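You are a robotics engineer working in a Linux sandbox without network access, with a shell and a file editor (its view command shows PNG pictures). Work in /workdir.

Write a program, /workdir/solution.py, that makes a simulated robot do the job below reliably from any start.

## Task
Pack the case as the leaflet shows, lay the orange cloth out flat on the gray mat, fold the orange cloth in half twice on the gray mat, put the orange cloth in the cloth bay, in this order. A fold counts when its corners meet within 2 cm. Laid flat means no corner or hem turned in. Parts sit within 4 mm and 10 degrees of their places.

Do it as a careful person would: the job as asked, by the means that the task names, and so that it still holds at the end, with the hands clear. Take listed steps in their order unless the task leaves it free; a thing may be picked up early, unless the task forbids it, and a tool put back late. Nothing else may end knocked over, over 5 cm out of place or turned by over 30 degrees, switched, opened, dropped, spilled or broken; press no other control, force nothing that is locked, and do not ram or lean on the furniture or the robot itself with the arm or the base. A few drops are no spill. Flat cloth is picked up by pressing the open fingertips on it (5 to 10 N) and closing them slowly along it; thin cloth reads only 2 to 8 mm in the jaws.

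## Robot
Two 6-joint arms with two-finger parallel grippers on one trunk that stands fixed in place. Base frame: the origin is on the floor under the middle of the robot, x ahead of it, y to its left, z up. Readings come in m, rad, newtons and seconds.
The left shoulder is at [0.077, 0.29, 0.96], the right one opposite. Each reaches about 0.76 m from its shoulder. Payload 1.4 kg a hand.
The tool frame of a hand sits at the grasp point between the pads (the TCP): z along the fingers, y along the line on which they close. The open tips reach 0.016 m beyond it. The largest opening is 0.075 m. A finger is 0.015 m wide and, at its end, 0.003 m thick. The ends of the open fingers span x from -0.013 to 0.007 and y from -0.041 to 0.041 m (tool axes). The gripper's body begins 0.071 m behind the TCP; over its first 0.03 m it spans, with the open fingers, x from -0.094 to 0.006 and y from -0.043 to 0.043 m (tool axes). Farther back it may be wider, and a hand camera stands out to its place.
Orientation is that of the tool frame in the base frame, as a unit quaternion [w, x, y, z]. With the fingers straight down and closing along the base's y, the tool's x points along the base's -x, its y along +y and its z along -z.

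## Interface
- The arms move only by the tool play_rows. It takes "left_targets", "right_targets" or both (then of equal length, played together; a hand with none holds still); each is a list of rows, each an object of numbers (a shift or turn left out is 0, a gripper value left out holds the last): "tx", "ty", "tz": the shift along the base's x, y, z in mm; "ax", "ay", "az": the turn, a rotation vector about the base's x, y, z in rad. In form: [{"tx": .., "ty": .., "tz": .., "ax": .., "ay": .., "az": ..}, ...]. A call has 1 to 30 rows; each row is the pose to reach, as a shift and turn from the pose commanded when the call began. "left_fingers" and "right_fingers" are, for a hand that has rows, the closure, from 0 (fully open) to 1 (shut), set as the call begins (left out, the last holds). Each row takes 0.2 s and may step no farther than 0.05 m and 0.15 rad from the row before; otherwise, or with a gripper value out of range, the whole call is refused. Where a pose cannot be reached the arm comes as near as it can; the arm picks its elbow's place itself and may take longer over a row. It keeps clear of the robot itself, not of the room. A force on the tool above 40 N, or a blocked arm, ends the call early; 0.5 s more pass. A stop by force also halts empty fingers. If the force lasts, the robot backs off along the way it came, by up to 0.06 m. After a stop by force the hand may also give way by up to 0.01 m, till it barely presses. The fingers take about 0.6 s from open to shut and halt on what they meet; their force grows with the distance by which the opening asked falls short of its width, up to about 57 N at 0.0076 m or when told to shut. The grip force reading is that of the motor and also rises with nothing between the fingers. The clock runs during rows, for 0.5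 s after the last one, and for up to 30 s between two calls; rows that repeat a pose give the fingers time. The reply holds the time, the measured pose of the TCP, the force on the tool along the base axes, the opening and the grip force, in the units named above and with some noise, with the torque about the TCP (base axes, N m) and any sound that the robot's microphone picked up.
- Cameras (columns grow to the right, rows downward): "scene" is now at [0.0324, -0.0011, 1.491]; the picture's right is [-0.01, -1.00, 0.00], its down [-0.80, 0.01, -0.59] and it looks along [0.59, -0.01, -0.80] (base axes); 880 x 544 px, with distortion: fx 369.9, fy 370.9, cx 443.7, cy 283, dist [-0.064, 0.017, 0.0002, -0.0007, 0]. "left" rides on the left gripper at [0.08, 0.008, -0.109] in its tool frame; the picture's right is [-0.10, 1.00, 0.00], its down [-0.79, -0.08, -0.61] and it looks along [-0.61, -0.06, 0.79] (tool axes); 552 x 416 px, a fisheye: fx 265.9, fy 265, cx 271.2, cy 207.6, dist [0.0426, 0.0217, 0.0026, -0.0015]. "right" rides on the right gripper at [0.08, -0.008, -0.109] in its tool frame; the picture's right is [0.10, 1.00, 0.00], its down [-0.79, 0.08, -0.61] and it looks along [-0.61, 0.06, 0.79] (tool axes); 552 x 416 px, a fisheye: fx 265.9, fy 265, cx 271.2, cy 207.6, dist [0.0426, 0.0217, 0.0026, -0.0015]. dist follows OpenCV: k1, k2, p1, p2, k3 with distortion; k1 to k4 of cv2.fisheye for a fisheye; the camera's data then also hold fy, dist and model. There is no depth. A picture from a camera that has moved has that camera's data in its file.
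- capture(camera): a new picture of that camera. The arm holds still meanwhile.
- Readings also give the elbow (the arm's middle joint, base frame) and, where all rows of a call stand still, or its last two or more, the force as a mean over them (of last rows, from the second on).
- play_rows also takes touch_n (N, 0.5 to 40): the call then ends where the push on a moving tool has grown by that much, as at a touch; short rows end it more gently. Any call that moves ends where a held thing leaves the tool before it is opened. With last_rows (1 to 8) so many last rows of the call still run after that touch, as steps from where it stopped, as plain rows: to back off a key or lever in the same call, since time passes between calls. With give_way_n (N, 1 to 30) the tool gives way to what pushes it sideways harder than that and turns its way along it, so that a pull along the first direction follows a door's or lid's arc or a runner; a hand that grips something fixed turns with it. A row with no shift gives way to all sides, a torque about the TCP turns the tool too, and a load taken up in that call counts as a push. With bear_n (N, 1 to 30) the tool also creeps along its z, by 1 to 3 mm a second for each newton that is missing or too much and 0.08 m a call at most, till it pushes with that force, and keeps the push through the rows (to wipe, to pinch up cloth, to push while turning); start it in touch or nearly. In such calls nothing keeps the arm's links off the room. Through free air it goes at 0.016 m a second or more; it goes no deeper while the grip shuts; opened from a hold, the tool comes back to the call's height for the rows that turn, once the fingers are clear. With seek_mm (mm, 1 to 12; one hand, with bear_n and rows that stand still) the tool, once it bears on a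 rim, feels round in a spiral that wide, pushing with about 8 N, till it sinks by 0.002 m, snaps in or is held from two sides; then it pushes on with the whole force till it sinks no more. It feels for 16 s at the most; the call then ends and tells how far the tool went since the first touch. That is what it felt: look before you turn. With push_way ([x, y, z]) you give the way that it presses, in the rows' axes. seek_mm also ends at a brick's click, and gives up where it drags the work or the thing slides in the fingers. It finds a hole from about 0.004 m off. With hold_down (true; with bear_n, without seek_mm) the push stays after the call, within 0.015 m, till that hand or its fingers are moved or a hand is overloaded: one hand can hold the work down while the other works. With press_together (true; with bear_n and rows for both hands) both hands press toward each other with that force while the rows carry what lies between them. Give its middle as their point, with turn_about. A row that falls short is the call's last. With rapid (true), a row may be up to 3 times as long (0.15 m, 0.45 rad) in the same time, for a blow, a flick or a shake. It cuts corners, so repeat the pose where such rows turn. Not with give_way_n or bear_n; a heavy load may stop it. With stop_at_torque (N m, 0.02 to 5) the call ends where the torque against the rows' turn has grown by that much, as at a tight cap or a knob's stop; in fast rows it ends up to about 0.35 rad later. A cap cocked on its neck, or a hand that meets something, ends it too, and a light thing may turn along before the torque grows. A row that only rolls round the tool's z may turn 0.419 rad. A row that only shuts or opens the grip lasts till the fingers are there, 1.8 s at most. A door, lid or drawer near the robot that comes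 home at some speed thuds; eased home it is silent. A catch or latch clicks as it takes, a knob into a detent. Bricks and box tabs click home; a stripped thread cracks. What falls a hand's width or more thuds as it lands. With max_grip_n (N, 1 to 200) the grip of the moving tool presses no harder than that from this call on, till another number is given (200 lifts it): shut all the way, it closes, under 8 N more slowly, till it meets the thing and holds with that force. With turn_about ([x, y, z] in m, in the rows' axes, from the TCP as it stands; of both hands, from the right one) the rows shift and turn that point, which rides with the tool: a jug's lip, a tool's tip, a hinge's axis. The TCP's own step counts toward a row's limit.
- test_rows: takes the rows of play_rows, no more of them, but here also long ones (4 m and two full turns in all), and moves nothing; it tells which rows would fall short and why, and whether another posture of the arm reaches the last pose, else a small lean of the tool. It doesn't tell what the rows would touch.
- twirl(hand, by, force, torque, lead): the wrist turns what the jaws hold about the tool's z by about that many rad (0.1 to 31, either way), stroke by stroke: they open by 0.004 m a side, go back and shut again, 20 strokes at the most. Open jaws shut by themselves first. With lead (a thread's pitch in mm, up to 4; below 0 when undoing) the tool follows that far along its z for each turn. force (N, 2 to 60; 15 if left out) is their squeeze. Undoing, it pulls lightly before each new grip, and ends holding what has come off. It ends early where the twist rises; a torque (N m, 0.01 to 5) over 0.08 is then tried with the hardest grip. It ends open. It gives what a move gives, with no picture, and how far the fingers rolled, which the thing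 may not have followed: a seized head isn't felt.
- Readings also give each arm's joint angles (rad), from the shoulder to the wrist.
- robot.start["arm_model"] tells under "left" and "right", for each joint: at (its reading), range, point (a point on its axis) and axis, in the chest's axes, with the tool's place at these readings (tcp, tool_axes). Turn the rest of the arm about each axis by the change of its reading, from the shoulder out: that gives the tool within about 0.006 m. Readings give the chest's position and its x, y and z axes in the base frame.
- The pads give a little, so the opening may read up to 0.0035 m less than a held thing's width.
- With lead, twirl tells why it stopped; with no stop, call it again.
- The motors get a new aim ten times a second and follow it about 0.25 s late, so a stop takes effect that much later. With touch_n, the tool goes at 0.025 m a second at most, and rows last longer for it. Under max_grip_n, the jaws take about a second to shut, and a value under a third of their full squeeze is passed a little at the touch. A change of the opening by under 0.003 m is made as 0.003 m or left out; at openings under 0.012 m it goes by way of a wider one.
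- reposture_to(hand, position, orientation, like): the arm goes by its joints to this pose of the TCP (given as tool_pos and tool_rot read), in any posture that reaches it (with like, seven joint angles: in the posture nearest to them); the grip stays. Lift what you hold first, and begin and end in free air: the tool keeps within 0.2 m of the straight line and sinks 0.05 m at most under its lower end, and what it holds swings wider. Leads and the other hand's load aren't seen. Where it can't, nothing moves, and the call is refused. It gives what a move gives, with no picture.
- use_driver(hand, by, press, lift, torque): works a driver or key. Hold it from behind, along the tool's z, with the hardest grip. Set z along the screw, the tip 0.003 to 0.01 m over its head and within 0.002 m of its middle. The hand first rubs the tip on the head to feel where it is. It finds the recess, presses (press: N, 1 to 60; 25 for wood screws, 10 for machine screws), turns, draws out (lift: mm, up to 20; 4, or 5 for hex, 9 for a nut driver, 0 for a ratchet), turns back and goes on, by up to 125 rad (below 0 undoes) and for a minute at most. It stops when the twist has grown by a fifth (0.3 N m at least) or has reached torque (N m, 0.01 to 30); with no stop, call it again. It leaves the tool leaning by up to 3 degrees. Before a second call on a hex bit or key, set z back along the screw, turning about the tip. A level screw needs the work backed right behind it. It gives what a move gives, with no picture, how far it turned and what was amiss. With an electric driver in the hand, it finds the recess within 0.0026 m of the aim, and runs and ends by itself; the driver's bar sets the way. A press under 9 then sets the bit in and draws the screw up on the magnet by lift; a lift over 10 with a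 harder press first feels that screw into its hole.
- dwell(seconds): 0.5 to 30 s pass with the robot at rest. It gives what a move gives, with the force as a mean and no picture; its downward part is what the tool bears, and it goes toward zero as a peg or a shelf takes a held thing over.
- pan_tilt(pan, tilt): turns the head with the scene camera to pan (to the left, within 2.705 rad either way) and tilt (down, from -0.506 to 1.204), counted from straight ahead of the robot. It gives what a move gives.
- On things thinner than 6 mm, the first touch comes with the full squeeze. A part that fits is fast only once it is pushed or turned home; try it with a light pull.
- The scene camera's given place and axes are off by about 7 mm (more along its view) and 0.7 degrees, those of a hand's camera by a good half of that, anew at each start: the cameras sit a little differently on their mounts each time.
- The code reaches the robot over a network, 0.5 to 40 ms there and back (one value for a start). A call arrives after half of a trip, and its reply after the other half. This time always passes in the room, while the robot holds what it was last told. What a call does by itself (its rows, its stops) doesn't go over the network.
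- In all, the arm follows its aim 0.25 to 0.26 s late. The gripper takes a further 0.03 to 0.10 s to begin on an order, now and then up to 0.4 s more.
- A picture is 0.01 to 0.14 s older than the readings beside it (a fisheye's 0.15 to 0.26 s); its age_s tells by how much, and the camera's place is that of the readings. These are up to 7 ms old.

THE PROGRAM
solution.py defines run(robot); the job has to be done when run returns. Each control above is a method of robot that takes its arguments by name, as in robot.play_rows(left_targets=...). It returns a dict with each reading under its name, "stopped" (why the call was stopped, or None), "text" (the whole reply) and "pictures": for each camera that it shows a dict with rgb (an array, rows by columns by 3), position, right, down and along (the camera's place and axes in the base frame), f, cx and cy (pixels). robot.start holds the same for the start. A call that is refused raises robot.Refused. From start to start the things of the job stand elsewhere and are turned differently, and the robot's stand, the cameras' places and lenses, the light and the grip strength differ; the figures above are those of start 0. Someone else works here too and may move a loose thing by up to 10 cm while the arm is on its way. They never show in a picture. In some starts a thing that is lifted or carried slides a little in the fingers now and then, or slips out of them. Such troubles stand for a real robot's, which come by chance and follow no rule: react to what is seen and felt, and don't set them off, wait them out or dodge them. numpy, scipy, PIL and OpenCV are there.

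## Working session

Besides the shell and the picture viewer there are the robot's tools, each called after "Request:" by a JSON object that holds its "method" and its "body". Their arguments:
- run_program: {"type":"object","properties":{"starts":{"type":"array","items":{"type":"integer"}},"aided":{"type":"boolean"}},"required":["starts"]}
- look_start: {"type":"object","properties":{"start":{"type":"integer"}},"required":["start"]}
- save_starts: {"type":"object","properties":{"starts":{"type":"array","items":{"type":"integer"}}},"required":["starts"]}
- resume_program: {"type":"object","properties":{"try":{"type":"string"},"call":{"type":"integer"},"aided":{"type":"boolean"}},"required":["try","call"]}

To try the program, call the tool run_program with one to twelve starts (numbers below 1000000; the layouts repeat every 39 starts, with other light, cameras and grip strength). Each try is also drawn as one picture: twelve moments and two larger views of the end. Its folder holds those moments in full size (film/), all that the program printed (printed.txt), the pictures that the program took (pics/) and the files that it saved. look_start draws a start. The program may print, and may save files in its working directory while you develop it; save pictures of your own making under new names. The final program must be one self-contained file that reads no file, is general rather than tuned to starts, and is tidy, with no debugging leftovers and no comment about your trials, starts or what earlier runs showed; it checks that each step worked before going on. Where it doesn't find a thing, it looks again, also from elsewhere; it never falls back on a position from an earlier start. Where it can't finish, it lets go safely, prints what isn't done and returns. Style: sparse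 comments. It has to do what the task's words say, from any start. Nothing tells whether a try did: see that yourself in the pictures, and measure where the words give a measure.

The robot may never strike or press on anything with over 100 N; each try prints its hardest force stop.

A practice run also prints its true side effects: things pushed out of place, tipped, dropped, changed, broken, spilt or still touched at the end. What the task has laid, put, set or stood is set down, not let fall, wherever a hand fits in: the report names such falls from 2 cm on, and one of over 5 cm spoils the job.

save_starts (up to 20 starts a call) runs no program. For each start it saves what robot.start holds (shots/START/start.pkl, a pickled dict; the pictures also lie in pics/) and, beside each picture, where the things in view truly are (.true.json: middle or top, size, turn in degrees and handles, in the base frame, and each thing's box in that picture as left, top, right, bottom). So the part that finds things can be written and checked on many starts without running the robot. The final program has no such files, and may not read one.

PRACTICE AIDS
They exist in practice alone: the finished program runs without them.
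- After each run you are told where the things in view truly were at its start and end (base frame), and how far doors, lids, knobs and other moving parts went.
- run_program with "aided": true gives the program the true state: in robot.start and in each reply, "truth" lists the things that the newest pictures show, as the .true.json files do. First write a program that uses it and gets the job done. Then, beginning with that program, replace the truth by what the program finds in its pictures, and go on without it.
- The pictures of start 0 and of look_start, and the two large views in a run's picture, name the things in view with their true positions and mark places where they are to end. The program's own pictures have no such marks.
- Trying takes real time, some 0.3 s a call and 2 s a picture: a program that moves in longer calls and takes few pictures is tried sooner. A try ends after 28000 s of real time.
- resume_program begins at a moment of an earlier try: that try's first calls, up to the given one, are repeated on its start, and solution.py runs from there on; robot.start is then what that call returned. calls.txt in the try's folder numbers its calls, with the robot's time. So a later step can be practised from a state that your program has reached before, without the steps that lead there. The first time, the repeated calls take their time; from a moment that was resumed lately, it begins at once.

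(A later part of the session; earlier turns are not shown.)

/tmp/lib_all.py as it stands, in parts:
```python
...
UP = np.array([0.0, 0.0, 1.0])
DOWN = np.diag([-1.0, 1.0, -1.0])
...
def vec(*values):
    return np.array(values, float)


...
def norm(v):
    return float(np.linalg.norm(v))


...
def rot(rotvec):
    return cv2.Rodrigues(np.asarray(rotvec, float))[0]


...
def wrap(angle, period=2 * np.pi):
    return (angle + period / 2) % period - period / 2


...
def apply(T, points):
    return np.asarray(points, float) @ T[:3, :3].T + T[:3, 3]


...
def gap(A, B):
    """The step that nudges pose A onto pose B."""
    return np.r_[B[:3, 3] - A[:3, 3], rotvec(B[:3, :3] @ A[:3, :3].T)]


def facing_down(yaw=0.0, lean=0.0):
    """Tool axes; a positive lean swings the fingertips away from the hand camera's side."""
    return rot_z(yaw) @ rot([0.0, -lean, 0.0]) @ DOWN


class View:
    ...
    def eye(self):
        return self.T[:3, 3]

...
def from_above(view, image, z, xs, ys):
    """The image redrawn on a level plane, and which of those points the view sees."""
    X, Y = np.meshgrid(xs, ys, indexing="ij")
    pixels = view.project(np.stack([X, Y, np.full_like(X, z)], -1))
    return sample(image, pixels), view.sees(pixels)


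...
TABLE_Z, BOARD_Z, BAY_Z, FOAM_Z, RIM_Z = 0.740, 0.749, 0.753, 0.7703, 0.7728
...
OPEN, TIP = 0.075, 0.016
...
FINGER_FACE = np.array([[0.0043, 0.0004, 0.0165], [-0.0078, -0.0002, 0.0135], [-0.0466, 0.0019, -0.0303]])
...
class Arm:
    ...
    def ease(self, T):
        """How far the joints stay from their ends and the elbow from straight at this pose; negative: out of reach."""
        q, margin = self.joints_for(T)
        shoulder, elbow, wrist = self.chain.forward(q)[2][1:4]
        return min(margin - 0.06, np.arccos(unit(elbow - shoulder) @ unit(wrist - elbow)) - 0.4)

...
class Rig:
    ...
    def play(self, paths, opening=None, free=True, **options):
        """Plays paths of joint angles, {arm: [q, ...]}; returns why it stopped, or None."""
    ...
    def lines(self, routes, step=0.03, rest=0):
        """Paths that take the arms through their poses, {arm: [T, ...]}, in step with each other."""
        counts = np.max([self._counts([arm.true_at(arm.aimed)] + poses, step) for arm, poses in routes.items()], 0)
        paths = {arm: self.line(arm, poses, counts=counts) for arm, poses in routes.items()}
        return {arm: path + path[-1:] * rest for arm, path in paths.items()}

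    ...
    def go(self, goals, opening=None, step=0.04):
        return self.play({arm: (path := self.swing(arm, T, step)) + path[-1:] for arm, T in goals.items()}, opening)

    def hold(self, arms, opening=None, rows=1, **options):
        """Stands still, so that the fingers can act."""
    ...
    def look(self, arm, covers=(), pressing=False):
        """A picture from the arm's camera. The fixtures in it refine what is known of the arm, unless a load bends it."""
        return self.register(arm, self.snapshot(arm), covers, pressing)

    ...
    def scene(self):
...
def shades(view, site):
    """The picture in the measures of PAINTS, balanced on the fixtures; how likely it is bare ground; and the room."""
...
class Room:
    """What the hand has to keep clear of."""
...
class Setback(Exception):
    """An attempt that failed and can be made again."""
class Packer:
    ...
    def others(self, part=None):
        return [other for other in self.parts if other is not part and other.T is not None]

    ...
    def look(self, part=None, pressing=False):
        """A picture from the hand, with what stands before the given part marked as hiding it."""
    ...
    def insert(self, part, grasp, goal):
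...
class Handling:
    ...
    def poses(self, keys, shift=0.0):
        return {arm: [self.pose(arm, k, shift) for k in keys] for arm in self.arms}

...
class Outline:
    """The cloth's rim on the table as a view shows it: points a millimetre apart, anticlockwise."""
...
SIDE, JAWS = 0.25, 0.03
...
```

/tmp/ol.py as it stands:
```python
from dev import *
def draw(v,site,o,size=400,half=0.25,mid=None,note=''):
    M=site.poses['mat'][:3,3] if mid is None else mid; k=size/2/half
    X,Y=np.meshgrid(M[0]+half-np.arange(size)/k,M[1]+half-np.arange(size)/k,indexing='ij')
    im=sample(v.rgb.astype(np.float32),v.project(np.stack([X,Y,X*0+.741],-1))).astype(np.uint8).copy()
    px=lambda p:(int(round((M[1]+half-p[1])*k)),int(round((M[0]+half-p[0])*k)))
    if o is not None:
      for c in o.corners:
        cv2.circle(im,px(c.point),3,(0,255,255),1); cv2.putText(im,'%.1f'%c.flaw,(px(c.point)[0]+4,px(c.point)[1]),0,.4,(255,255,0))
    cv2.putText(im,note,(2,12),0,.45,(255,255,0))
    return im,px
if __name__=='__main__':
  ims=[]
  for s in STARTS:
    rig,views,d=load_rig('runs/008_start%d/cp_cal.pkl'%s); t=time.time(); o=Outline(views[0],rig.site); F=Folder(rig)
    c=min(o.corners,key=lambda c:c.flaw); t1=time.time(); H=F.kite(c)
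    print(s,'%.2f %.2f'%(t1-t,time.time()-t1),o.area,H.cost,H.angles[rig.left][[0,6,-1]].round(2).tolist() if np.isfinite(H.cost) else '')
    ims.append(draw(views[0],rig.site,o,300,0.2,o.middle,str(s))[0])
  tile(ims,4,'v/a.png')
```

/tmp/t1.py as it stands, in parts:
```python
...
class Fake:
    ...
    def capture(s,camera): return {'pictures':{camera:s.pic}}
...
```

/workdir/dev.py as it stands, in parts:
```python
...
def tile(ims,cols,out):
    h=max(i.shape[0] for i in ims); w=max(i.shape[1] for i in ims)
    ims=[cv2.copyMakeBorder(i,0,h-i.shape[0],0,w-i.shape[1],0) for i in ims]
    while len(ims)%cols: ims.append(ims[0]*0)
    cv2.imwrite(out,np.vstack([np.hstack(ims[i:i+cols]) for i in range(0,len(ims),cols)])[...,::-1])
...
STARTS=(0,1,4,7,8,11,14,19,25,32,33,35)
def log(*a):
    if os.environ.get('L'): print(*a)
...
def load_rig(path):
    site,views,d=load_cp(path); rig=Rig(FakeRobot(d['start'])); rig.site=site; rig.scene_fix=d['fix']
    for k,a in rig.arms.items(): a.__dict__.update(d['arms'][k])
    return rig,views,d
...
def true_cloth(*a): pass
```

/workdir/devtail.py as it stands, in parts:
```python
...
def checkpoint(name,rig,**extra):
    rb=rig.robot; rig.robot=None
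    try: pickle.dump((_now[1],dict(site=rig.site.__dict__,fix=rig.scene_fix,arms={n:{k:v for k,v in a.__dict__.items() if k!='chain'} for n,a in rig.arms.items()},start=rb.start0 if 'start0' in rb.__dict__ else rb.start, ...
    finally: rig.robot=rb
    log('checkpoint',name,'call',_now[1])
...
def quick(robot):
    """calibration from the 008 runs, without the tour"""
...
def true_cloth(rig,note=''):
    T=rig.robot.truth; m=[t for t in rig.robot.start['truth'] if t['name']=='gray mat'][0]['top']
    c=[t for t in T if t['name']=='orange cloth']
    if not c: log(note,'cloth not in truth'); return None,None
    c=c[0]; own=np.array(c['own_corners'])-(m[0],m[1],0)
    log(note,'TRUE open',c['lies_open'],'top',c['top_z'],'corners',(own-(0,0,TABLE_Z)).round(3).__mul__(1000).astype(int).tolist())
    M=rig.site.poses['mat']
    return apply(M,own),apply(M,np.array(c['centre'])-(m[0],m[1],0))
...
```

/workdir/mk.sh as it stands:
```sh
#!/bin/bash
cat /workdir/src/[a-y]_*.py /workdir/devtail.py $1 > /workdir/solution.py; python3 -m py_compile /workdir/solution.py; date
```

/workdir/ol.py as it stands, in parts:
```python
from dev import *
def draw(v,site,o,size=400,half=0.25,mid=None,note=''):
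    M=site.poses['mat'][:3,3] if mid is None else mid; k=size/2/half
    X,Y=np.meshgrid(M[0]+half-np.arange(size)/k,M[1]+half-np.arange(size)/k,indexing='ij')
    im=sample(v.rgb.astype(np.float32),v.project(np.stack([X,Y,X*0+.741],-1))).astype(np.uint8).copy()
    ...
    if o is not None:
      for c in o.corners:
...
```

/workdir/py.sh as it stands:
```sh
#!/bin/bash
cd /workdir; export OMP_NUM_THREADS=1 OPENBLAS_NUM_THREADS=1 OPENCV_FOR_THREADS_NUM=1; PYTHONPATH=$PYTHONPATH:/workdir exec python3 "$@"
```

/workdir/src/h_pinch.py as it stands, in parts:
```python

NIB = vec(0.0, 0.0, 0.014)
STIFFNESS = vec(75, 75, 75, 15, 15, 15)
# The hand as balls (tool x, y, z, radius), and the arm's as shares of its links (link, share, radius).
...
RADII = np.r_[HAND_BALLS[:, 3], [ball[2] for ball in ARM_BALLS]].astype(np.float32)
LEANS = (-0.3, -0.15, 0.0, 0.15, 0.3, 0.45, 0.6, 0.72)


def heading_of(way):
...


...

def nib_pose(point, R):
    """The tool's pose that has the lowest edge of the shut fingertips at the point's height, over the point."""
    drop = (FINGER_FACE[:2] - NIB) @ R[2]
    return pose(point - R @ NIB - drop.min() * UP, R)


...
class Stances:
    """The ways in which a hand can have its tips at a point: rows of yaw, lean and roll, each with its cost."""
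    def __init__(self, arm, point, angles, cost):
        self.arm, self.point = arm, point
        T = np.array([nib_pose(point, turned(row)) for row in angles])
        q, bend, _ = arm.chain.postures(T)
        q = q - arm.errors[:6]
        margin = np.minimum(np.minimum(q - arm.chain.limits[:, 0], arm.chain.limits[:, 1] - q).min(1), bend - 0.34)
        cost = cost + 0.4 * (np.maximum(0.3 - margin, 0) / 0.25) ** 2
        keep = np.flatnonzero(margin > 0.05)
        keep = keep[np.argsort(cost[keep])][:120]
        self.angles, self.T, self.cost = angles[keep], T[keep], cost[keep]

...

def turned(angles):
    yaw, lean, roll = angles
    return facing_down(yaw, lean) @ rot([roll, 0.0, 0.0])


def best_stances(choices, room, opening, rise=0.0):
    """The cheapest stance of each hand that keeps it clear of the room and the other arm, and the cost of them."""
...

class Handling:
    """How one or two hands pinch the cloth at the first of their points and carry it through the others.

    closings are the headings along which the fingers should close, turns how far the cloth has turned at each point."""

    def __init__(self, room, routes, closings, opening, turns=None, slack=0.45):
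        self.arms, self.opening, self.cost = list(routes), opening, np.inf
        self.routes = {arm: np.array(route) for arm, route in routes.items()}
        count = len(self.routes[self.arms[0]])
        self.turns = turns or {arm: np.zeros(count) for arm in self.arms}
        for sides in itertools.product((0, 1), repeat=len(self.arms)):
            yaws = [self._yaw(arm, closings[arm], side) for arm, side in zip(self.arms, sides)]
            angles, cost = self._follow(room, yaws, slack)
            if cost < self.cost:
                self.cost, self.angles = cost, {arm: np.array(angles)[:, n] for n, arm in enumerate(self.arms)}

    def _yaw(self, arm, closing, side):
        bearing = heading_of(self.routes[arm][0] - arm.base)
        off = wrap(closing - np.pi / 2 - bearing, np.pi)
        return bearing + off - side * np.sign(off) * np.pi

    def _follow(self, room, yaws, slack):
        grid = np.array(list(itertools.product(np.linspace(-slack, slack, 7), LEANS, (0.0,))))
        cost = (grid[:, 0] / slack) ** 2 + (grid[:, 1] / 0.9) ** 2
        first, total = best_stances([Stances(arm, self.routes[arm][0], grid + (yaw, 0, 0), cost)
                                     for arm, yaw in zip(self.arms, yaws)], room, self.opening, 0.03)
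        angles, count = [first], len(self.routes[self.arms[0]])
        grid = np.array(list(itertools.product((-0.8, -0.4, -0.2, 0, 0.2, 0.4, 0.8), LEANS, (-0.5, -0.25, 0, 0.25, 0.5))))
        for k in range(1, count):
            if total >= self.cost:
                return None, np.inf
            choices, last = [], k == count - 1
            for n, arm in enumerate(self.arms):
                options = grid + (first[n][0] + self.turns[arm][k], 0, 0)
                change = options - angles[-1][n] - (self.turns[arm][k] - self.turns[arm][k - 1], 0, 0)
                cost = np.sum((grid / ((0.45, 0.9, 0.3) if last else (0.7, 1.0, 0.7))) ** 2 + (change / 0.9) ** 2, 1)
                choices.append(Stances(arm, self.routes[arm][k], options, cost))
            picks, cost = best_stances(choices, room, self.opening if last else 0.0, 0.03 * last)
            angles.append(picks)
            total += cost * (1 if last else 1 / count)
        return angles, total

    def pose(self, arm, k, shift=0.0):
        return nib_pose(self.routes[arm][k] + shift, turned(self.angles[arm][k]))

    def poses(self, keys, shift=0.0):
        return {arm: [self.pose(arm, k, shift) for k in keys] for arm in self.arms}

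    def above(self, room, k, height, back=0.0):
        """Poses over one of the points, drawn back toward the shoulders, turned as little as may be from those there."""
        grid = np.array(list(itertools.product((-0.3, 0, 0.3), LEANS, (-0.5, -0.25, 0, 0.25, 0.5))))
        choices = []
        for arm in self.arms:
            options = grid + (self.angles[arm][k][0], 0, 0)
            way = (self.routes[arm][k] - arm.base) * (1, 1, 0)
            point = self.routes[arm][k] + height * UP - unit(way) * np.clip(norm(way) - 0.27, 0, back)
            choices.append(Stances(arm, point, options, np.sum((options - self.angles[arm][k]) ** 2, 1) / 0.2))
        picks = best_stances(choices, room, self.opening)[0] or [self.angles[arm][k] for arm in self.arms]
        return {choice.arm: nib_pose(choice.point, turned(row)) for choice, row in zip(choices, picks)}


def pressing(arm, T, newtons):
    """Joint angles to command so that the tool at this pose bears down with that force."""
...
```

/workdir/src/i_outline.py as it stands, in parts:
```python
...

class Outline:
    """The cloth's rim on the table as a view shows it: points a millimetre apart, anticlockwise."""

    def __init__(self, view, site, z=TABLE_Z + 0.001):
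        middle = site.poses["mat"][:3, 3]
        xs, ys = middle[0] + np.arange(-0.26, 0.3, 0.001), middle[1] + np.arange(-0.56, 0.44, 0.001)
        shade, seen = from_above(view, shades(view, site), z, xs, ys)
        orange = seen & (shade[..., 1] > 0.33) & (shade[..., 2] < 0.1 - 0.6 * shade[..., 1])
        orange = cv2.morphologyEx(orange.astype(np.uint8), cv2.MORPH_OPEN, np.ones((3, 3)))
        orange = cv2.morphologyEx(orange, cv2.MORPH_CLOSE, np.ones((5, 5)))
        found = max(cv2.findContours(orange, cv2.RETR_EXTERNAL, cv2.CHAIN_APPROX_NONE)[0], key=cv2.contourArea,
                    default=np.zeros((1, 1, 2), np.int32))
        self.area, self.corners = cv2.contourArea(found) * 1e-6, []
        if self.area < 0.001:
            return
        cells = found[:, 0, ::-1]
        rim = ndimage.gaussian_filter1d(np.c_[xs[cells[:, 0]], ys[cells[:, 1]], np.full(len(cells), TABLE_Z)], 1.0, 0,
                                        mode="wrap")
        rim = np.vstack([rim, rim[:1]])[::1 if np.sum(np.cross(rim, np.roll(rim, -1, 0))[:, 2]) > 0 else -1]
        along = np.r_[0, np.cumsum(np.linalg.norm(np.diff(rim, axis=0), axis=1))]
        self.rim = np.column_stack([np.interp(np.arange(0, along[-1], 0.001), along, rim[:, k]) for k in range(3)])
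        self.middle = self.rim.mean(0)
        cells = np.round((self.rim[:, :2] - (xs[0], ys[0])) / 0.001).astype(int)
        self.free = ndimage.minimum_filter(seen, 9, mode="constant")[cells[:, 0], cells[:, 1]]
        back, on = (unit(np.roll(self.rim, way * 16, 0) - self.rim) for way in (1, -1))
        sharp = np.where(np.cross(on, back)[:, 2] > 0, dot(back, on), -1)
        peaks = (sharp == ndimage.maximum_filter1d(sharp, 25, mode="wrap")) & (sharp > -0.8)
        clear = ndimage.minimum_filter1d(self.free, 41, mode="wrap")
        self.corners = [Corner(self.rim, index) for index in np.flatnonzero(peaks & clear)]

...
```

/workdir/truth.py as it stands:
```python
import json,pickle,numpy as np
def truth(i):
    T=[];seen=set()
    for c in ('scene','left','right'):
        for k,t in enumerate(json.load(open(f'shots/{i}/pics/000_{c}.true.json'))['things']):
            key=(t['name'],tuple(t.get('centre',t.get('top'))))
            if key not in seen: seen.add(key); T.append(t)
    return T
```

```bash
cd /workdir && ./py.sh ol.py >/dev/null 2>&1; cat > /tmp/init.py <<'E'
import sys; sys.path.insert(0,'/workdir')
from ol import *
ims=[]
for s in STARTS:
    rig,views,d=load_rig('runs/008_start%d/cp_cal.pkl'%s); o=Outline(views[0],rig.site)
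    im,px=draw(views[0],rig.site,o,400,0.16,o.middle,str(s))
    T=truth(s); m=[t for t in T if t['name']=='gray mat'][0]['top']; c=[t for t in T if t['name']=='orange cloth'][0]
    for k,p in enumerate(c['own_corners']):
        P=apply(rig.site.poses['mat'],vec(*p)-(m[0],m[1],0)); q=px(P); cv2.drawMarker(im,q,(0,0,255),0,8); cv2.putText(im,'%d %d'%(k,(p[2]-.74)*1000),(q[0]-10,q[1]+14),0,.45,(60,60,255))
    print(s,m,(vec(*c['centre'])-m).round(3),c['top_z'],c['lies_open'])
    ims.append(im)
tile(ims,4,'v/a.png')
E
./py.sh /tmp/init.py
```

```text
0 [0.445, 0.14, 0.74] [0.014 0.104 0.013] 0.791 0.29
1 [0.395, 0.09, 0.74] [-0.007  0.104  0.018] 0.791 0.27
4 [0.395, 0.09, 0.74] [-0.046  0.051  0.014] 0.783 0.25
7 [0.395, 0.04, 0.74] [0.019 0.075 0.017] 0.791 0.27
8 [0.345, 0.19, 0.74] [-0.044  0.051  0.018] 0.799 0.23
11 [0.345, -0.01, 0.74] [-0.013  0.12   0.017] 0.794 0.31
14 [0.395, 0.09, 0.74] [-0.063  0.014  0.017] 0.789 0.28
19 [0.445, 0.14, 0.74] [-0.049  0.055  0.014] 0.78 0.29
25 [0.395, 0.09, 0.74] [0.043 0.096 0.015] 0.784 0.27
32 [0.345, 0.04, 0.74] [0.041 0.055 0.014] 0.792 0.3
33 [0.345, 0.14, 0.74] [-0.026  0.086  0.014] 0.782 0.3
35 [0.395, 0.09, 0.74] [-0.049  0.106  0.015] 0.79 0.28
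```

View /workdir/v/a.png

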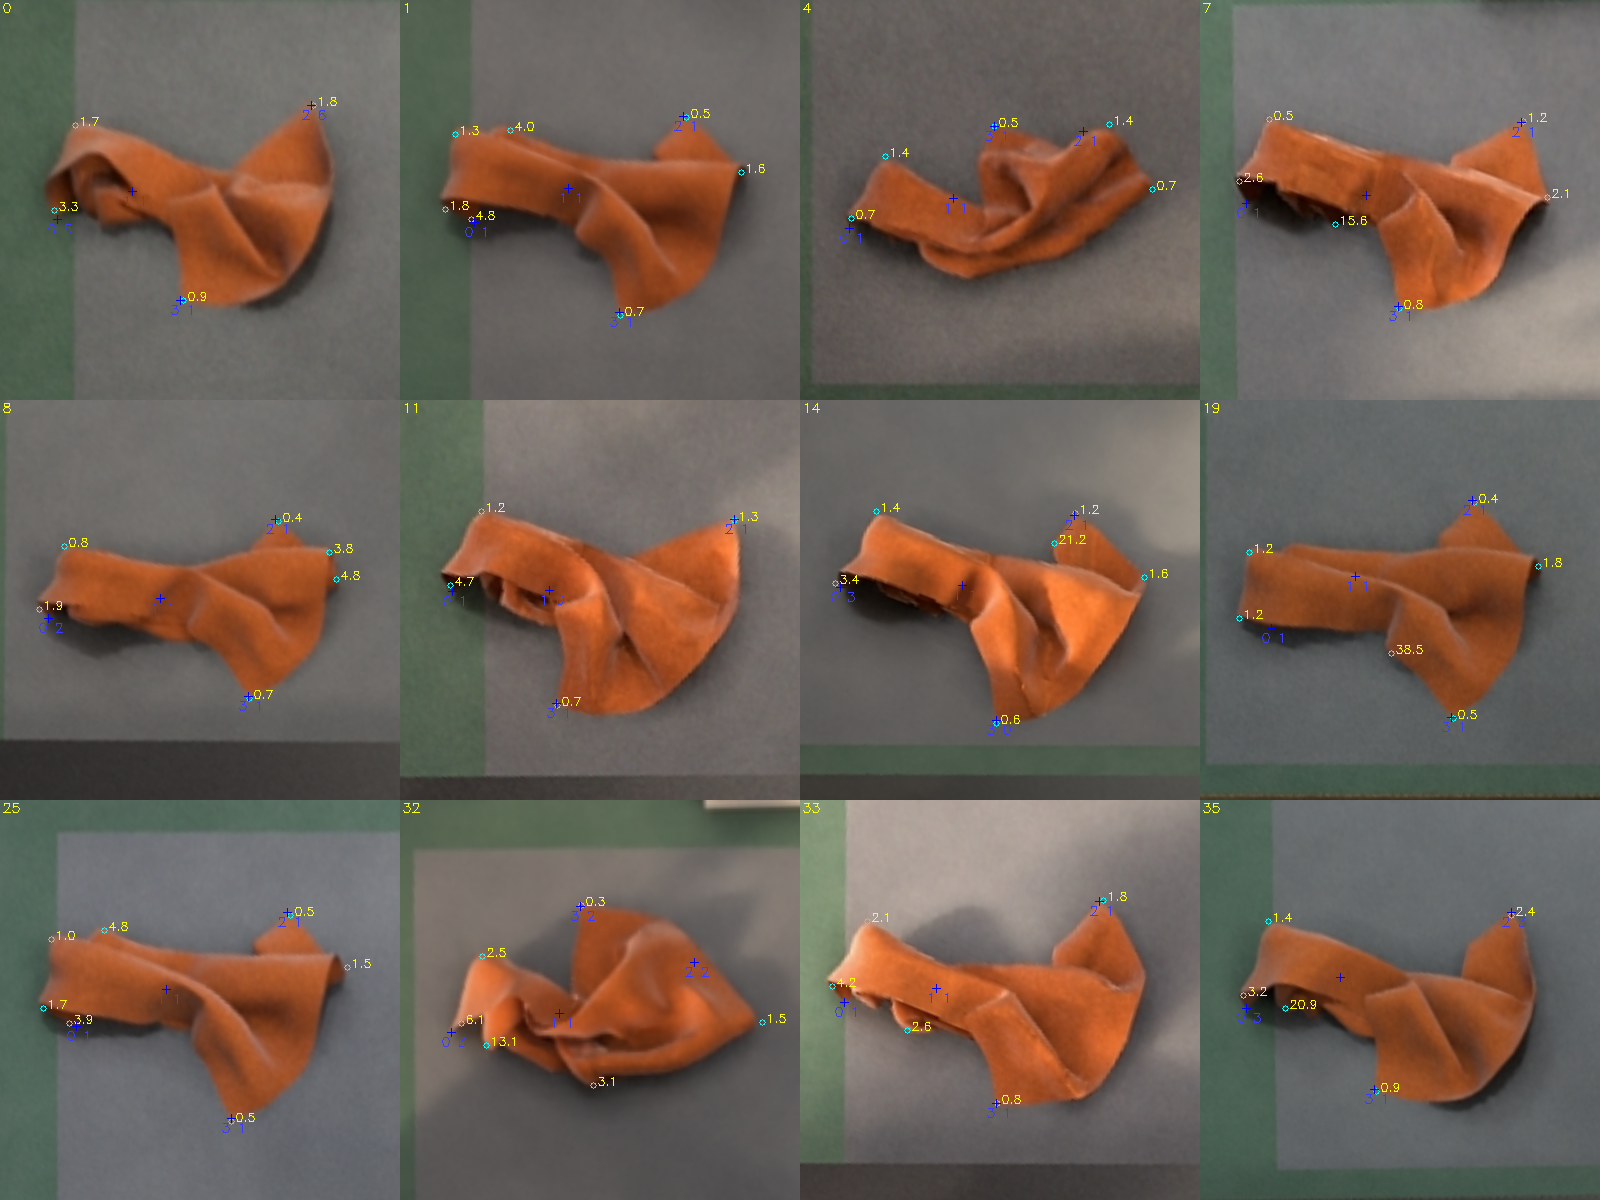

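```bash
cd /workdir && sed -n 1,40p src/e_find.py && grep -n "def from_above" -A14 src/b_edges.py && grep -n "class Site" -A95 src/b_edges.py && cat > /tmp/x.py <<'E'
from dev import *
rig,views,d=load_rig('runs/008_start0/cp_cal.pkl'); print(rig.left.chain.limits, rig.left.base)
E
./py.sh /tmp/x.py; which gcc cc g++ clang
```

```text
# Colours of faces that look up, in white light: log brightness, log red/green, log blue/green; spreads of the last two.
PAINTS = {
    "amber": (5.0, 0.40, -0.72, 0.12, 0.25), "black": (4.1, 0.05, -0.08, 0.18, 0.2),
    "blue": (4.8, -0.21, 0.26, 0.1, 0.11), "brown": (4.35, 0.28, -0.30, 0.1, 0.1),
    "cream": (5.35, 0.05, -0.12, 0.08, 0.12), "green": (4.62, -0.47, -0.39, 0.22, 0.1),
    "purple": (4.8, 0.2, 0.4, 0.1, 0.16), "red": (4.68, 0.77, -0.17, 0.24, 0.1),
    "sky": (5.2, -0.15, 0.14, 0.08, 0.08), "steel": (5.2, 0.04, -0.04, 0.09, 0.09),
    "tan": (5.0, 0.17, -0.35, 0.1, 0.1), "white": (5.35, 0.02, -0.06, 0.06, 0.07),
    "table": (4.64, -0.18, -0.155, 0.06, 0.05), "board": (5.04, 0.17, -0.315, 0.04, 0.05),
    "mat": (4.72, 0.0, 0.0, 0.035, 0.035), "case": (4.45, 0.0, 0.0, 0.035, 0.035)}
GROUNDS = ("table", "board", "mat", "case")
SIDE_LIGHT, CLUTTER = vec(-0.65, 0.04, -0.1), 0.05


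def density(shade, paint, aside=0.0):
    """How likely a paint looks like this; aside runs from 0 for a face that looks up to 1 for an upright one."""
    paint, aside = np.asarray(paint, np.float32), np.asarray(aside, np.float32)
    power, volume = 0.0, 15.7
    for k, width in enumerate((0.28 + 0.14 * aside, paint[..., 3] + 0.02 * aside, paint[..., 4] + 0.03 * aside)):
        power = power + ((shade[..., k] - paint[..., k] - np.float32(SIDE_LIGHT[k]) * aside) / width) ** 2
        volume = volume * width
    return np.exp(-0.5 * power) / volume


def shades(view, site):
    """The picture in the measures of PAINTS, balanced on the fixtures; how likely it is bare ground; and the room."""
    if view.shades is None:
        log = np.log(cv2.GaussianBlur(view.rgb.astype(np.float32), (0, 0), 0.8) + 8)
        image = np.dstack([log.mean(2), log[..., 0] - log[..., 1], log[..., 2] - log[..., 1]])
        pixels = np.dstack(np.meshgrid(np.arange(1.5, view.width, 4), np.arange(1.5, view.height, 4)))
        points, rim = view.on_plane(pixels, TABLE_Z), view.on_plane(pixels, RIM_Z)
        beyond = ~site.on_table(points)
        ground = np.select([site.within("case", rim, CASE_HALF) | site.within("case", points, CASE_HALF),
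                            site.within("board", points, BOARD_HALF), site.within("mat", points, MAT_HALF)], [3, 1, 2])
        known = view.sees(pixels) & ~beyond & (apply(inverse(site.poses["case"]), points)[..., 0] < 0.18)
        cast = sample(image, pixels[known]) - np.array([PAINTS[name][:3] for name in GROUNDS])[ground[known]]
        if np.any(cast[:, 1] < 0.35):
            image -= np.median(cast[cast[:, 1] < 0.35], 0)
150:def from_above(view, image, z, xs, ys):
151-    """The image redrawn on a level plane, and which of those points the view sees."""
152-    X, Y = np.meshgrid(xs, ys, indexing="ij")
153-    pixels = view.project(np.stack([X, Y, np.full_like(X, z)], -1))
154-    return sample(image, pixels), view.sees(pixels)
155-
156-
157-def find_flat(view, edges):
158-    """The place and turn on the table at which a flat body's edges fit best."""
159-    step, pad = 0.004, 75
160-    xs, ys = np.arange(-0.15, 1.05, step), np.arange(-0.95, 0.95, step)
161-    image, seen = from_above(view, view.tones(1.5), np.median(edges[:, 2]), xs, ys)
162-    along_y, along_x = (s * seen[..., None] for s in slopes(cv2.GaussianBlur(image, (0, 0), 0.8)))
163-    best = (-np.inf, None)
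164-    for yaw in np.arange(-0.6, 0.61, 0.04):
202:class Site:
203-    """Where the case, its board and the mat are. Everything else is measured against them."""
204-
205-    def __init__(self, view):
206-        self.poses = {name: find_flat(view, edges) for name, edges in FIXTURES.items()}
207-        for reaches in ((6, 4, 3), (3, 2), (2,)):
208-            shares = self.adjust([view], reaches)
209-        self.found = min(shares.values()) > 0.2
210-
211-    def adjust(self, views, reaches=(3, 2), doubt=spread(0.012, 0.015)):
212-        """Fits the fixtures' places and the views' poses to one another; returns how well each fixture shows."""
213-        pivot = pose(apply(self.poses["case"], TABLE_Z * UP))
214-        size, cov, flat = 3 * len(self.poses), spread(0.01, 0.03), np.eye(6)[:, [0, 1, 5]]
215-        H = np.diag(np.r_[np.tile([1e4, 1e4, 1e3], len(self.poses)), np.tile(1 / np.diag(doubt), len(views))])
216-        g, shares = np.zeros(len(H)), dict.fromkeys(self.poses, 0.0)
217-        for (b, name), (v, view) in itertools.product(enumerate(self.poses), enumerate(views)):
218-            edges = placed(self.own_edges(name, view), inverse(pivot) @ self.poses[name])
219-            fit = Fit([view], lambda T, _: placed(edges, T), pivot, cov, reaches)
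220-            if fit.matched > 12:
221-                A = np.zeros((6, len(H)))
222-                A[:, 3 * b:3 * b + 3], A[:, size + 6 * v:size + 6 * v + 6] = flat, -np.eye(6)
223-                H += A.T @ fit.information @ A
224-                g += A.T @ np.linalg.solve(fit.cov, gap(pivot, fit.T))
225-                shares[name] = max(shares[name], fit.share)
226-        steps = np.linalg.solve(H, g)
227-        for b, name in enumerate(self.poses):
228-            self.poses[name] = nudged(pivot, flat @ steps[3 * b:3 * b + 3]) @ inverse(pivot) @ self.poses[name]
229-        for view, step in zip(views, steps[size:].reshape(-1, 6)):
230-            view.T = nudged(pivot, step) @ inverse(pivot) @ view.T
231-        return shares
232-
233-    def own_edges(self, name, view):
234-        edges = FIXTURES[name]
235-        if name == "case":
236-            return edges
237-        points = apply(self.poses[name], edges[:, :3])
238-        sight = points + (view.eye - points) * ((RIM_Z - points[:, 2]) / (view.eye[2] - points[:, 2]))[:, None]
239-        return edges[~self.within("case", points, CASE_HALF + 0.006) & ~self.within("case", sight, CASE_HALF + 0.003)]
240-
241-    def within(self, name, points, half):
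242-        return (np.abs(apply(inverse(self.poses[name]), points)[..., :2]) < half).all(-1)
243-
244-    def on_table(self, points, margin=0.0):
245-        own = apply(inverse(self.poses["mat"]), points)[..., :2]
246-        return (np.abs(own - TABLE) < TABLE_HALF - margin).all(-1)
247-
248-    def locate(self, view, pivot, cov, reaches=(4, 3, 2), search=False):
249-        """Moves the view's camera to where the fixtures' edges say it is; cov is its doubt about the pivot."""
250-        T = pose(pivot)
251-        edges = np.vstack([placed(self.own_edges(name, view), inverse(T) @ P) for name, P in self.poses.items()])
252-
253-        def edges_of(moved, _):
254-            return placed(edges, moved)
255-
256-        fit = Fit([view], edges_of, search_pose([view], edges_of, T, cov) if search else T, cov, reaches, T)
257-        fit.good = fit.matched > 30 and fit.share > 0.25
258-        if fit.good:
259-            view.T = T @ inverse(fit.T) @ view.T
260-        return fit
261-
262-    def floor(self, points):
263-        """Height of what lies under these points."""
264-        z = np.where(self.within("board", points, BOARD_HALF), BOARD_Z, TABLE_Z)
265-        z = np.where(self.within("case", points, CASE_HALF), RIM_Z, z)
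266-        own = apply(inverse(self.poses["case"]), points)[..., :2]
267-        z = np.where((np.abs(own - FOAM) < FOAM_HALF).all(-1), FOAM_Z, z)
268-        return np.where((np.abs(own - BAY) < BAY_HALF).all(-1), BAY_Z, z)
[[-2.5831  3.0194]
 [-1.5359  2.0595]
 [ 0.0349  3.0543]
 [-1.5359  1.5359]
 [ 0.0349  3.1067]
 [-2.0595  2.0595]] [0.06   0.3001 0.9192]which: no gcc in (/usr/local/sbin:/usr/local/bin:/usr/sbin:/usr/bin:/sbin:/bin)
which: no cc in (/usr/local/sbin:/usr/local/bin:/usr/sbin:/usr/bin:/sbin:/bin)
which: no g++ in (/usr/local/sbin:/usr/local/bin:/usr/sbin:/usr/bin:/sbin:/bin)
which: no clang in (/usr/local/sbin:/usr/local/bin:/usr/sbin:/usr/bin:/sbin:/bin)
```

```bash
cd /workdir && python3 - <<'E'
import re
s=open('src/h_pinch.py').read()
s=s.replace('''def nib_pose(point, R):
    """The tool's pose that has the lowest edge of the shut fingertips at the point's height, over the point."""
    drop = (FINGER_FACE[:2] - NIB) @ R[2]
    return pose(point - R @ NIB - drop.min() * UP, R)
''','''def nib_poses(point, angles):
    """For rows of yaw, lean and roll: the tool's poses that have the lowest edge of the shut fingertips at the point."""
    R = Rotation.from_euler("ZYX", np.reshape(angles, (-1, 3)) * (1, -1, -1)).as_matrix() @ DOWN
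    T = np.tile(np.eye(4), (len(R), 1, 1))
    T[:, :3, :3] = R
    T[:, :3, 3] = point - R @ NIB - (R[:, 2] @ (FINGER_FACE[:2] - NIB).T).min(1)[:, None] * UP
    return T
''')
s=s.replace("T = np.array([nib_pose(point, turned(row)) for row in angles])","T = nib_poses(point, angles)")
s=s.replace('''def turned(angles):
    yaw, lean, roll = angles
    return facing_down(yaw, lean) @ rot([roll, 0.0, 0.0])


''','')
a=s.index('class Handling'); b=s.index('    def poses(self')
s=s[:a]+'''class Handling:
    """How one or two hands pinch the cloth at the first of their points and carry it through the others.

    closings are the headings along which the fingers should close, turns how far the cloth has turned at each point;
    held gives the stances of hands that hold it already."""

    def __init__(self, room, routes, closings=None, turns=None, held=None, opening=JAWS, slack=0.45):
        self.arms, self.opening, self.cost = list(routes), opening, np.inf
        self.routes = {arm: np.array(route) for arm, route in routes.items()}
        self.count = len(self.routes[self.arms[0]])
        self.turns = turns or {arm: np.zeros(self.count) for arm in self.arms}
        starts = [([held[arm] for arm in self.arms], 0.0)] if held else self._starts(room, closings, slack)
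        for first, cost in starts:
            angles, cost = self._follow(room, first, cost)
            if cost < self.cost:
                self.cost, self.angles = cost, {arm: np.array(angles)[:, n] for n, arm in enumerate(self.arms)}

    def _starts(self, room, closings, slack):
        grid = np.array(list(itertools.product(np.linspace(-slack, slack, 7), LEANS, (0.0,))))
        cost = (grid[:, 0] / slack) ** 2 + (grid[:, 1] / 0.9) ** 2
        choices = [[Stances(arm, self.routes[arm][0], grid + (wrap(closings[arm] + turn), 0, 0), cost)
                    for turn in (-np.pi / 2, np.pi / 2)] for arm in self.arms]
        return sorted((best_stances(both, room, self.opening, 0.03) for both in itertools.product(*choices)),
                      key=lambda start: start[1])

    def _follow(self, room, first, total):
        angles = [first]
        for k in range(1, self.count):
            if total >= self.cost:
                return None, np.inf
            choices, last = [], k == self.count - 1
            for n, arm in enumerate(self.arms):
                wanted, before = vec(first[n][0] + self.turns[arm][k], 0, 0), angles[-1][n]
                steps = np.r_[-0.8, -0.4, -0.2, 0, 0.2, 0.4, 0.8, wanted[0] - before[0] + vec(-0.3, -0.15, 0, 0.15, 0.3)]
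                options = np.array(list(itertools.product(before[0] + steps[np.abs(steps) < 1.1], LEANS, ROLLS)))
                change = options - before - (self.turns[arm][k] - self.turns[arm][k - 1], 0, 0)
                cost = ((options - wanted) / ((0.6, 0.9, 0.3) if last else (0.8, 1.0, 0.7))) ** 2 + (change / 0.9) ** 2
                choices.append(Stances(arm, self.routes[arm][k], options, cost.sum(1)))
            picks, cost = best_stances(choices, room, self.opening if last else 0.0, 0.03 * last)
            angles.append(picks)
            total += cost * (1 if last else 1 / self.count)
        return angles, total

    def pose(self, arm, k, shift=0.0):
        return nib_poses(self.routes[arm][k] + shift, self.angles[arm][k])[0]

'''+s[b:]
s=s.replace("itertools.product((-0.3, 0, 0.3), LEANS, (-0.5, -0.25, 0, 0.25, 0.5))","itertools.product((-0.3, 0, 0.3), LEANS, ROLLS)")
s=s.replace("nib_pose(choice.point, turned(row)) for","nib_poses(choice.point, row)[0] for")
s=s.replace("LEANS = (-0.3, -0.15, 0.0, 0.15, 0.3, 0.45, 0.6, 0.72)\n","LEANS, ROLLS = (-0.3, -0.15, 0.0, 0.15, 0.3, 0.45, 0.6, 0.72), (-0.5, -0.25, 0.0, 0.25, 0.5)\n")
s=s.replace("NIB = vec(0.0, 0.0, 0.014)\n","NIB, JAWS = vec(0.0, 0.0, 0.014), 0.03\n")
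open('src/h_pinch.py','w').write(s)

s=open('src/i_outline.py').read()
a=s.index('class Outline'); b=s.index('        found = max(')
s=s[:a]+'''def orange_in(view, site, xs, ys, z):
    """Which points of a level plane the view shows as cloth, and which it shows at all."""
    shade, seen = from_above(view, shades(view, site), z, xs, ys)
    orange = seen & (shade[..., 1] > 0.33) & (shade[..., 2] < 0.1 - 0.6 * shade[..., 1])
    orange = cv2.morphologyEx(orange.astype(np.uint8), cv2.MORPH_OPEN, np.ones((3, 3)))
    return cv2.morphologyEx(orange, cv2.MORPH_CLOSE, np.ones((5, 5))) > 0, seen


class Outline:
    """The cloth's rim on the table as some views show it: points a millimetre apart, anticlockwise."""

    def __init__(self, views, site, z=TABLE_Z + 0.001):
        middle = site.poses["mat"][:3, 3]
        xs, ys = middle[0] + np.arange(-0.26, 0.3, 0.001), middle[1] + np.arange(-0.56, 0.44, 0.001)
        self.masks, self.grid = [orange_in(view, site, xs, ys, z) for view in views], (xs, ys)
        orange, seen = self.masks[0][0].astype(np.uint8), self.masks[0][1]
'''+s[b:]
open('src/i_outline.py','w').write(s)
E
cat > src/j_cloth.py <<'E'


SIDE, INSET = 0.25, 0.016


def trailing(start, end, length):
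    """Points that lay a hanging cloth down taut, from where it first touches the table to the end."""
    heights, runs = vec(1.04, 0.93, 0.78, 0.6, 0.4, 0.2, 0.08, 0.0), vec(0, 0.2, 0.44, 0.66, 0.82, 0.93, 0.975, 1)
    return [start + (end - start) * run + (height * length + 0.003) * UP for height, run in zip(heights, runs)]


def rising(point, top):
    """Points that take the cloth up off the table and on to where it hangs."""
    height = top[2] - point[2]
    return [point + (top - point) * (run, run, 0) + share * height * UP
            for run, share in ((0, 0), (0, 0.12), (0.1, 0.4), (0.3, 0.7), (0.6, 0.95), (1, 1))]


def pinch_point(corner):
    return corner.point + INSET * corner.inward


def across(corner):
    return heading_of(corner.inward) + np.pi / 2


class Folder:
    """Spreads, folds and stows the cloth."""

    def __init__(self, rig, bodies=()):
        self.rig, self.site, self.room = rig, rig.site, Room(rig.site, bodies)
        self.mat = rig.site.poses["mat"][:3, 3] + TABLE_Z * UP
        self.centre = np.clip(vec(0.385, 0.065, TABLE_Z), self.mat - (0.045, 0.06, 0), self.mat + (0.025, 0.06, 0))

    def stand_by(self, arms):
        """Sends the hands to the sides of the mat, where their cameras look at it."""
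        posts = {self.rig.left: (0.27, self.mat[1] + 0.37, 0.94), self.rig.right: (0.27, self.mat[1] - 0.33, 0.94)}
        self.rig.go({arm: pose(posts[arm], facing_down(heading_of(self.mat - posts[arm]), 0.1)) for arm in arms}, OPEN)

    def survey(self):
        views = [self.rig.scene()]
        self.truth = true_cloth(self.rig)  # DEV
        views += [self.rig.look(arm) for arm in self.rig.arms.values()]
        return Outline(views, self.site)

    def check(self, stopped):
        if stopped:
            raise Setback(stopped)

    def pinch(self, handling, newtons=7.0):
        rig, arms = self.rig, handling.arms
        log('pinch', [(a.name, ((handling.routes[a][0] - self.mat) * 1000).astype(int)[:2].tolist(), handling.angles[a][0].round(2).tolist(), handling.angles[a][-1].round(2).tolist(), round(handling.turns[a][-1], 2)) for a in arms], 'cost', handling.cost)  # DEV
        self.check(rig.go(handling.above(self.room, 0, 0.17, 0.06), handling.opening))
        self.check(rig.play(rig.lines({arm: [T] for arm, T in handling.above(self.room, 0, 0.09).items()}, 0.03, 1)))
        for arm in arms:
            rig.look(arm)
        way = {arm: [handling.pose(arm, 0, height * UP) for height in (0.03, 0.012, 0.005)] for arm in arms}
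        self.check(rig.play(rig.lines(way, 0.03, 1)))
        rig.play({arm: [pressing(arm, handling.pose(arm, 0, -0.002 * share * UP), newtons * share)
                        for share in (0, 0.5, 1, 1)] for arm in arms}, free=False)
        for a in arms: log('  pressed', a.name, 'miss', (gap(handling.pose(a, 0), a.T) * 1000).round(1), 'F', a.force)  # DEV
        for a in arms * PICS: rig.robot.capture(camera=a.name)  # DEV
        rig.hold(arms, 0.0, 4, max_grip_n=200)
        for a in arms: log('  shut', a.name, a.width, a.squeeze, 'miss', (gap(handling.pose(a, 0), a.T) * 1000).round(1), 'F', a.force)  # DEV
        for a in arms * PICS: rig.robot.capture(camera=a.name)  # DEV

    def carry(self, handling, keys, step=0.025, rest=1):
        stopped = self.rig.play(self.rig.lines(handling.poses(keys), step, rest), free=False)
        for a in handling.arms: log('  carried', a.name, a.width, 'miss', (gap(handling.pose(a, keys[-1]), a.T) * 1000).round(1), 'F', a.force)  # DEV
        return stopped

    def let_go(self, handling):
        rig, arms = self.rig, handling.arms
        for a in arms * PICS: rig.robot.capture(camera=a.name)  # DEV
        rig.hold(arms, handling.opening, 3)
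        for a in arms * PICS: rig.robot.capture(camera=a.name)  # DEV
        near, far = handling.above(self.room, -1, 0.09), handling.above(self.room, -1, 0.17, 0.06)
        rig.play(rig.lines({arm: [handling.pose(arm, -1, 0.03 * UP), near[arm], far[arm]] for arm in arms}), free=False)
        self.stand_by(arms)

    def dragging(self, corner, goal):
        """One hand takes a corner and draws it over the table."""
        point = pinch_point(corner)
        route = [point + (goal - point) * run + height * UP
                 for run, height in ((0, 0), (0.1, 0.012), (0.35, 0.02), (0.65, 0.02), (0.92, 0.012), (1, 0.003))]
        turns = vec(0, 0.1, 0.4, 0.75, 1, 1) * wrap(heading_of(point - goal) - heading_of(corner.inward))
        return min((Handling(self.room, {arm: route}, {arm: across(corner)}, {arm: turns})
                    for arm in self.rig.arms.values()), key=lambda handling: handling.cost)

    def lifting(self, outline, left, right):
        """Both hands take a corner each and lift the cloth, to lay it so that the same face is up at these corners."""
        corners = {self.rig.left: left, self.rig.right: right}
        ahead = np.sign(np.cross(right.point - left.point, outline.middle - left.point)[2])
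        span = norm(pinch_point(left) - pinch_point(right))
        routes, turns = {}, {}
        for arm, corner in corners.items():
            top = self.centre + (ahead * 0.135, arm.side * span / 2, SIDE * 1.04)
            routes[arm] = rising(pinch_point(corner), top)
            turns[arm] = vec(0, 0, 0.25, 0.6, 0.9, 1) * wrap(np.arctan2(-arm.side, ahead) - heading_of(corner.inward))
        handling = Handling(self.room, routes, {arm: across(corner) for arm, corner in corners.items()}, turns)
        handling.ahead = ahead
        return handling

    def stretch(self, handling):
        """Moves the hands apart till the cloth between them holds them back; returns how far apart they are then."""
        rig, (left, right) = self.rig, handling.arms
        span = norm(handling.routes[left][-1] - handling.routes[right][-1])
        for more in np.arange(0.012, 0.36 - span, 0.012):
            poses = {arm: handling.pose(arm, -1, (0, arm.side * more / 2, 0)) for arm in handling.arms}
            self.check(rig.play(rig.lines({arm: [T] for arm, T in poses.items()}, rest=1), free=False))
            behind = sum(arm.side * (apply(poses[arm], NIB) - apply(arm.T, NIB))[1] for arm in handling.arms)
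            log('   stretch', span + more, 'behind', behind, left.width, right.width, left.force[1], right.force[1])  # DEV
            if behind > 0.009:
                return span + more - behind
        return 0.36

    def lay(self, handling):
        self.pinch(handling)
        self.carry(handling, range(1, 6), 0.03, 2)
        span = self.stretch(handling)
        for _ in range(PICS): self.rig.robot.capture(camera="scene")  # DEV
        way = vec(handling.ahead, 0, 0)
        routes = {arm: trailing(self.centre + 0.135 * way + (0, arm.side * (span / 2 - 0.001), 0),
                                self.centre - 0.114 * way + (0, arm.side * (span / 2 - 0.001), 0), SIDE - 0.01) for arm in handling.arms}
        rest = {arm: np.full(8, handling.angles[arm][0][0] + handling.turns[arm][-1] - handling.angles[arm][-1][0]) for arm in handling.arms}
        down = Handling(self.room, routes, turns=rest, held={arm: handling.angles[arm][-1] for arm in handling.arms})
        log('down', down.cost, [down.angles[a][-1].round(2).tolist() for a in down.arms])  # DEV
        self.carry(down, range(8))
        self.let_go(down)
E
cat > /tmp/e4.py <<'E'
PICS=1
def experiment(robot):
    rig=quick(robot); F=Folder(rig); F.stand_by(rig.arms.values())
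    for n in range(4):
        o=F.survey(); own=F.truth[0]
        log('area',o.area,[(((c.point-F.mat)*1000).astype(int)[:2].tolist(),round(np.degrees(c.angle)),round(c.flaw,1)) for c in o.corners])
        true={}
        for k in range(4):
            c=min(o.corners,key=lambda c:norm((c.point-own[k])[:2]))
            if norm((c.point-own[k])[:2])<0.009: true[k]=c
        pairs=sorted([(true[k],true[(k+1)%4]) for k in range(4) if k in true and (k+1)%4 in true],key=lambda p:p[0].flaw+p[1].flaw)
        log('true',list(true))
        if not pairs: break
        a,b=pairs[0]; t=_time.time()
        H=min([F.lifting(o,a,b),F.lifting(o,b,a)],key=lambda h:h.cost); log('LIFT',H.cost,_time.time()-t)
        if H.cost<25: F.lay(H); checkpoint('lay%d'%n,rig)
        else:
            p,q=sorted((a,b),key=lambda c:c.point[1])
            goal=vec(np.clip(p.point[0],0.3,0.43),max(min(q.point[1]-0.22,0.0),F.mat[1]-0.18),TABLE_Z)
            H=F.dragging(p,goal); log('DRAG',H.cost,goal-F.mat)
            F.pinch(H); F.carry(H,range(1,6)); F.let_go(H)
    F.survey()
E
cat > /tmp/pl.py <<'E'
from dev import *
for s in STARTS:
    rig,views,d=load_rig('runs/008_start%d/cp_cal.pkl'%s); o=Outline(views[:1],rig.site); F=Folder(rig)
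    T=truth(s); m=[t for t in T if t['name']=='gray mat'][0]['top']; c=[t for t in T if t['name']=='orange cloth'][0]
    own=apply(rig.site.poses['mat'],np.array(c['own_corners'])-(m[0],m[1],0))
    a,b=[min(o.corners,key=lambda c:norm((c.point-own[k])[:2])) for k in (3,2)]
    t=time.time(); Hs=[F.lifting(o,a,b),F.lifting(o,b,a)]; t=time.time()-t
    posts = {rig.left: (0.27, F.mat[1] + 0.37, 0.94), rig.right: (0.27, F.mat[1] - 0.33, 0.94)}
    e=[arm.ease(pose(posts[arm], facing_down(heading_of(F.mat - posts[arm]), 0.1))) for arm in posts]
    goal=vec(np.clip(b.point[0],0.3,0.43),max(min(a.point[1]-0.22,0.0),F.mat[1]-0.18),TABLE_Z)
    D=F.dragging(b,goal)
    print(s,a.point[:2].round(2),b.point[:2].round(2),[round(H.cost,1) for H in Hs],'%.1f'%t,np.round(e,2),goal[:2].round(2),D.arms[0].name,round(D.cost,1))
print(np.abs(nib_poses(vec(0,0,0),[.3,.4,.2])[0][:3,:3]-facing_down(.3,.4)@rot([.2,0,0])).max())
E
./py.sh /tmp/pl.py
```

```text
0 [0.39 0.25] [0.54 0.15] [inf, inf] 0.0 [0.17 0.37] [0.43 0.  ] left 0.1
1 [0.29 0.18] [0.45 0.12] [7.6, inf] 0.6 [0.21 0.39] [ 0.43 -0.04] left 0.0
4 [0.41 0.13] [0.41 0.03] [5.2, inf] 0.4 [0.19 0.4 ] [ 0.41 -0.09] right 0.0
7 [0.33 0.11] [0.48 0.01] [2.9, 27.1] 1.1 [0.25 0.34] [ 0.43 -0.11] right 0.4
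8 [0.23 0.19] [0.37 0.17] [inf, inf] 0.1 [-0.15  0.37] [0.37 0.01] left 0.0
11 [0.25 0.13] [ 0.4  -0.01] [1.6, inf] 1.1 [0.26 0.32] [ 0.4  -0.09] right 0.0
14 [0.23 0.1 ] [0.4  0.03] [8.2, 15.9] 2.7 [0.22 0.34] [ 0.4  -0.09] right 0.1
19 [0.3  0.14] [0.47 0.12] [8.0, 4.6] 1.4 [0.17 0.42] [ 0.43 -0.04] left 0.0
25 [0.36 0.17] [0.53 0.12] [5.8, 5.1] 0.8 [0.24 0.38] [ 0.43 -0.05] left 0.1
32 [0.48 0.12] [ 0.39 -0.03] [2.8, inf] 3.5 [0.22 0.29] [ 0.39 -0.1 ] right 0.0
33 [0.25 0.21] [0.41 0.13] [8.2, 17.6] 1.5 [-0.09  0.3 ] [ 0.41 -0.01] left 0.0
35 [0.27 0.23] [0.41 0.12] [7.2, inf] 1.1 [0.21 0.32] [0.41 0.  ] left 0.0
1.1102230246251565e-16
```

```bash
cd /workdir && python3 - <<'E'
s=open('src/j_cloth.py').read()
a=s.index('        posts = {'); b=s.index('    def survey')
s=s[:a]+'''        goals = {}
        for arm in arms:
            post = vec(0.28, self.mat[1] + 0.02 + 0.35 * arm.side, 0.94)
            bearing = heading_of(post - arm.base)
            goals[arm] = pose(post, facing_down(np.clip(heading_of(self.mat - post), bearing - 1.7, bearing + 1.7), 0.1))
        self.rig.go(goals, OPEN)

'''+s[b:]
open('src/j_cloth.py','w').write(s)
E
./mk.sh /tmp/e4.py
```

```text
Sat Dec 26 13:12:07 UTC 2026
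```

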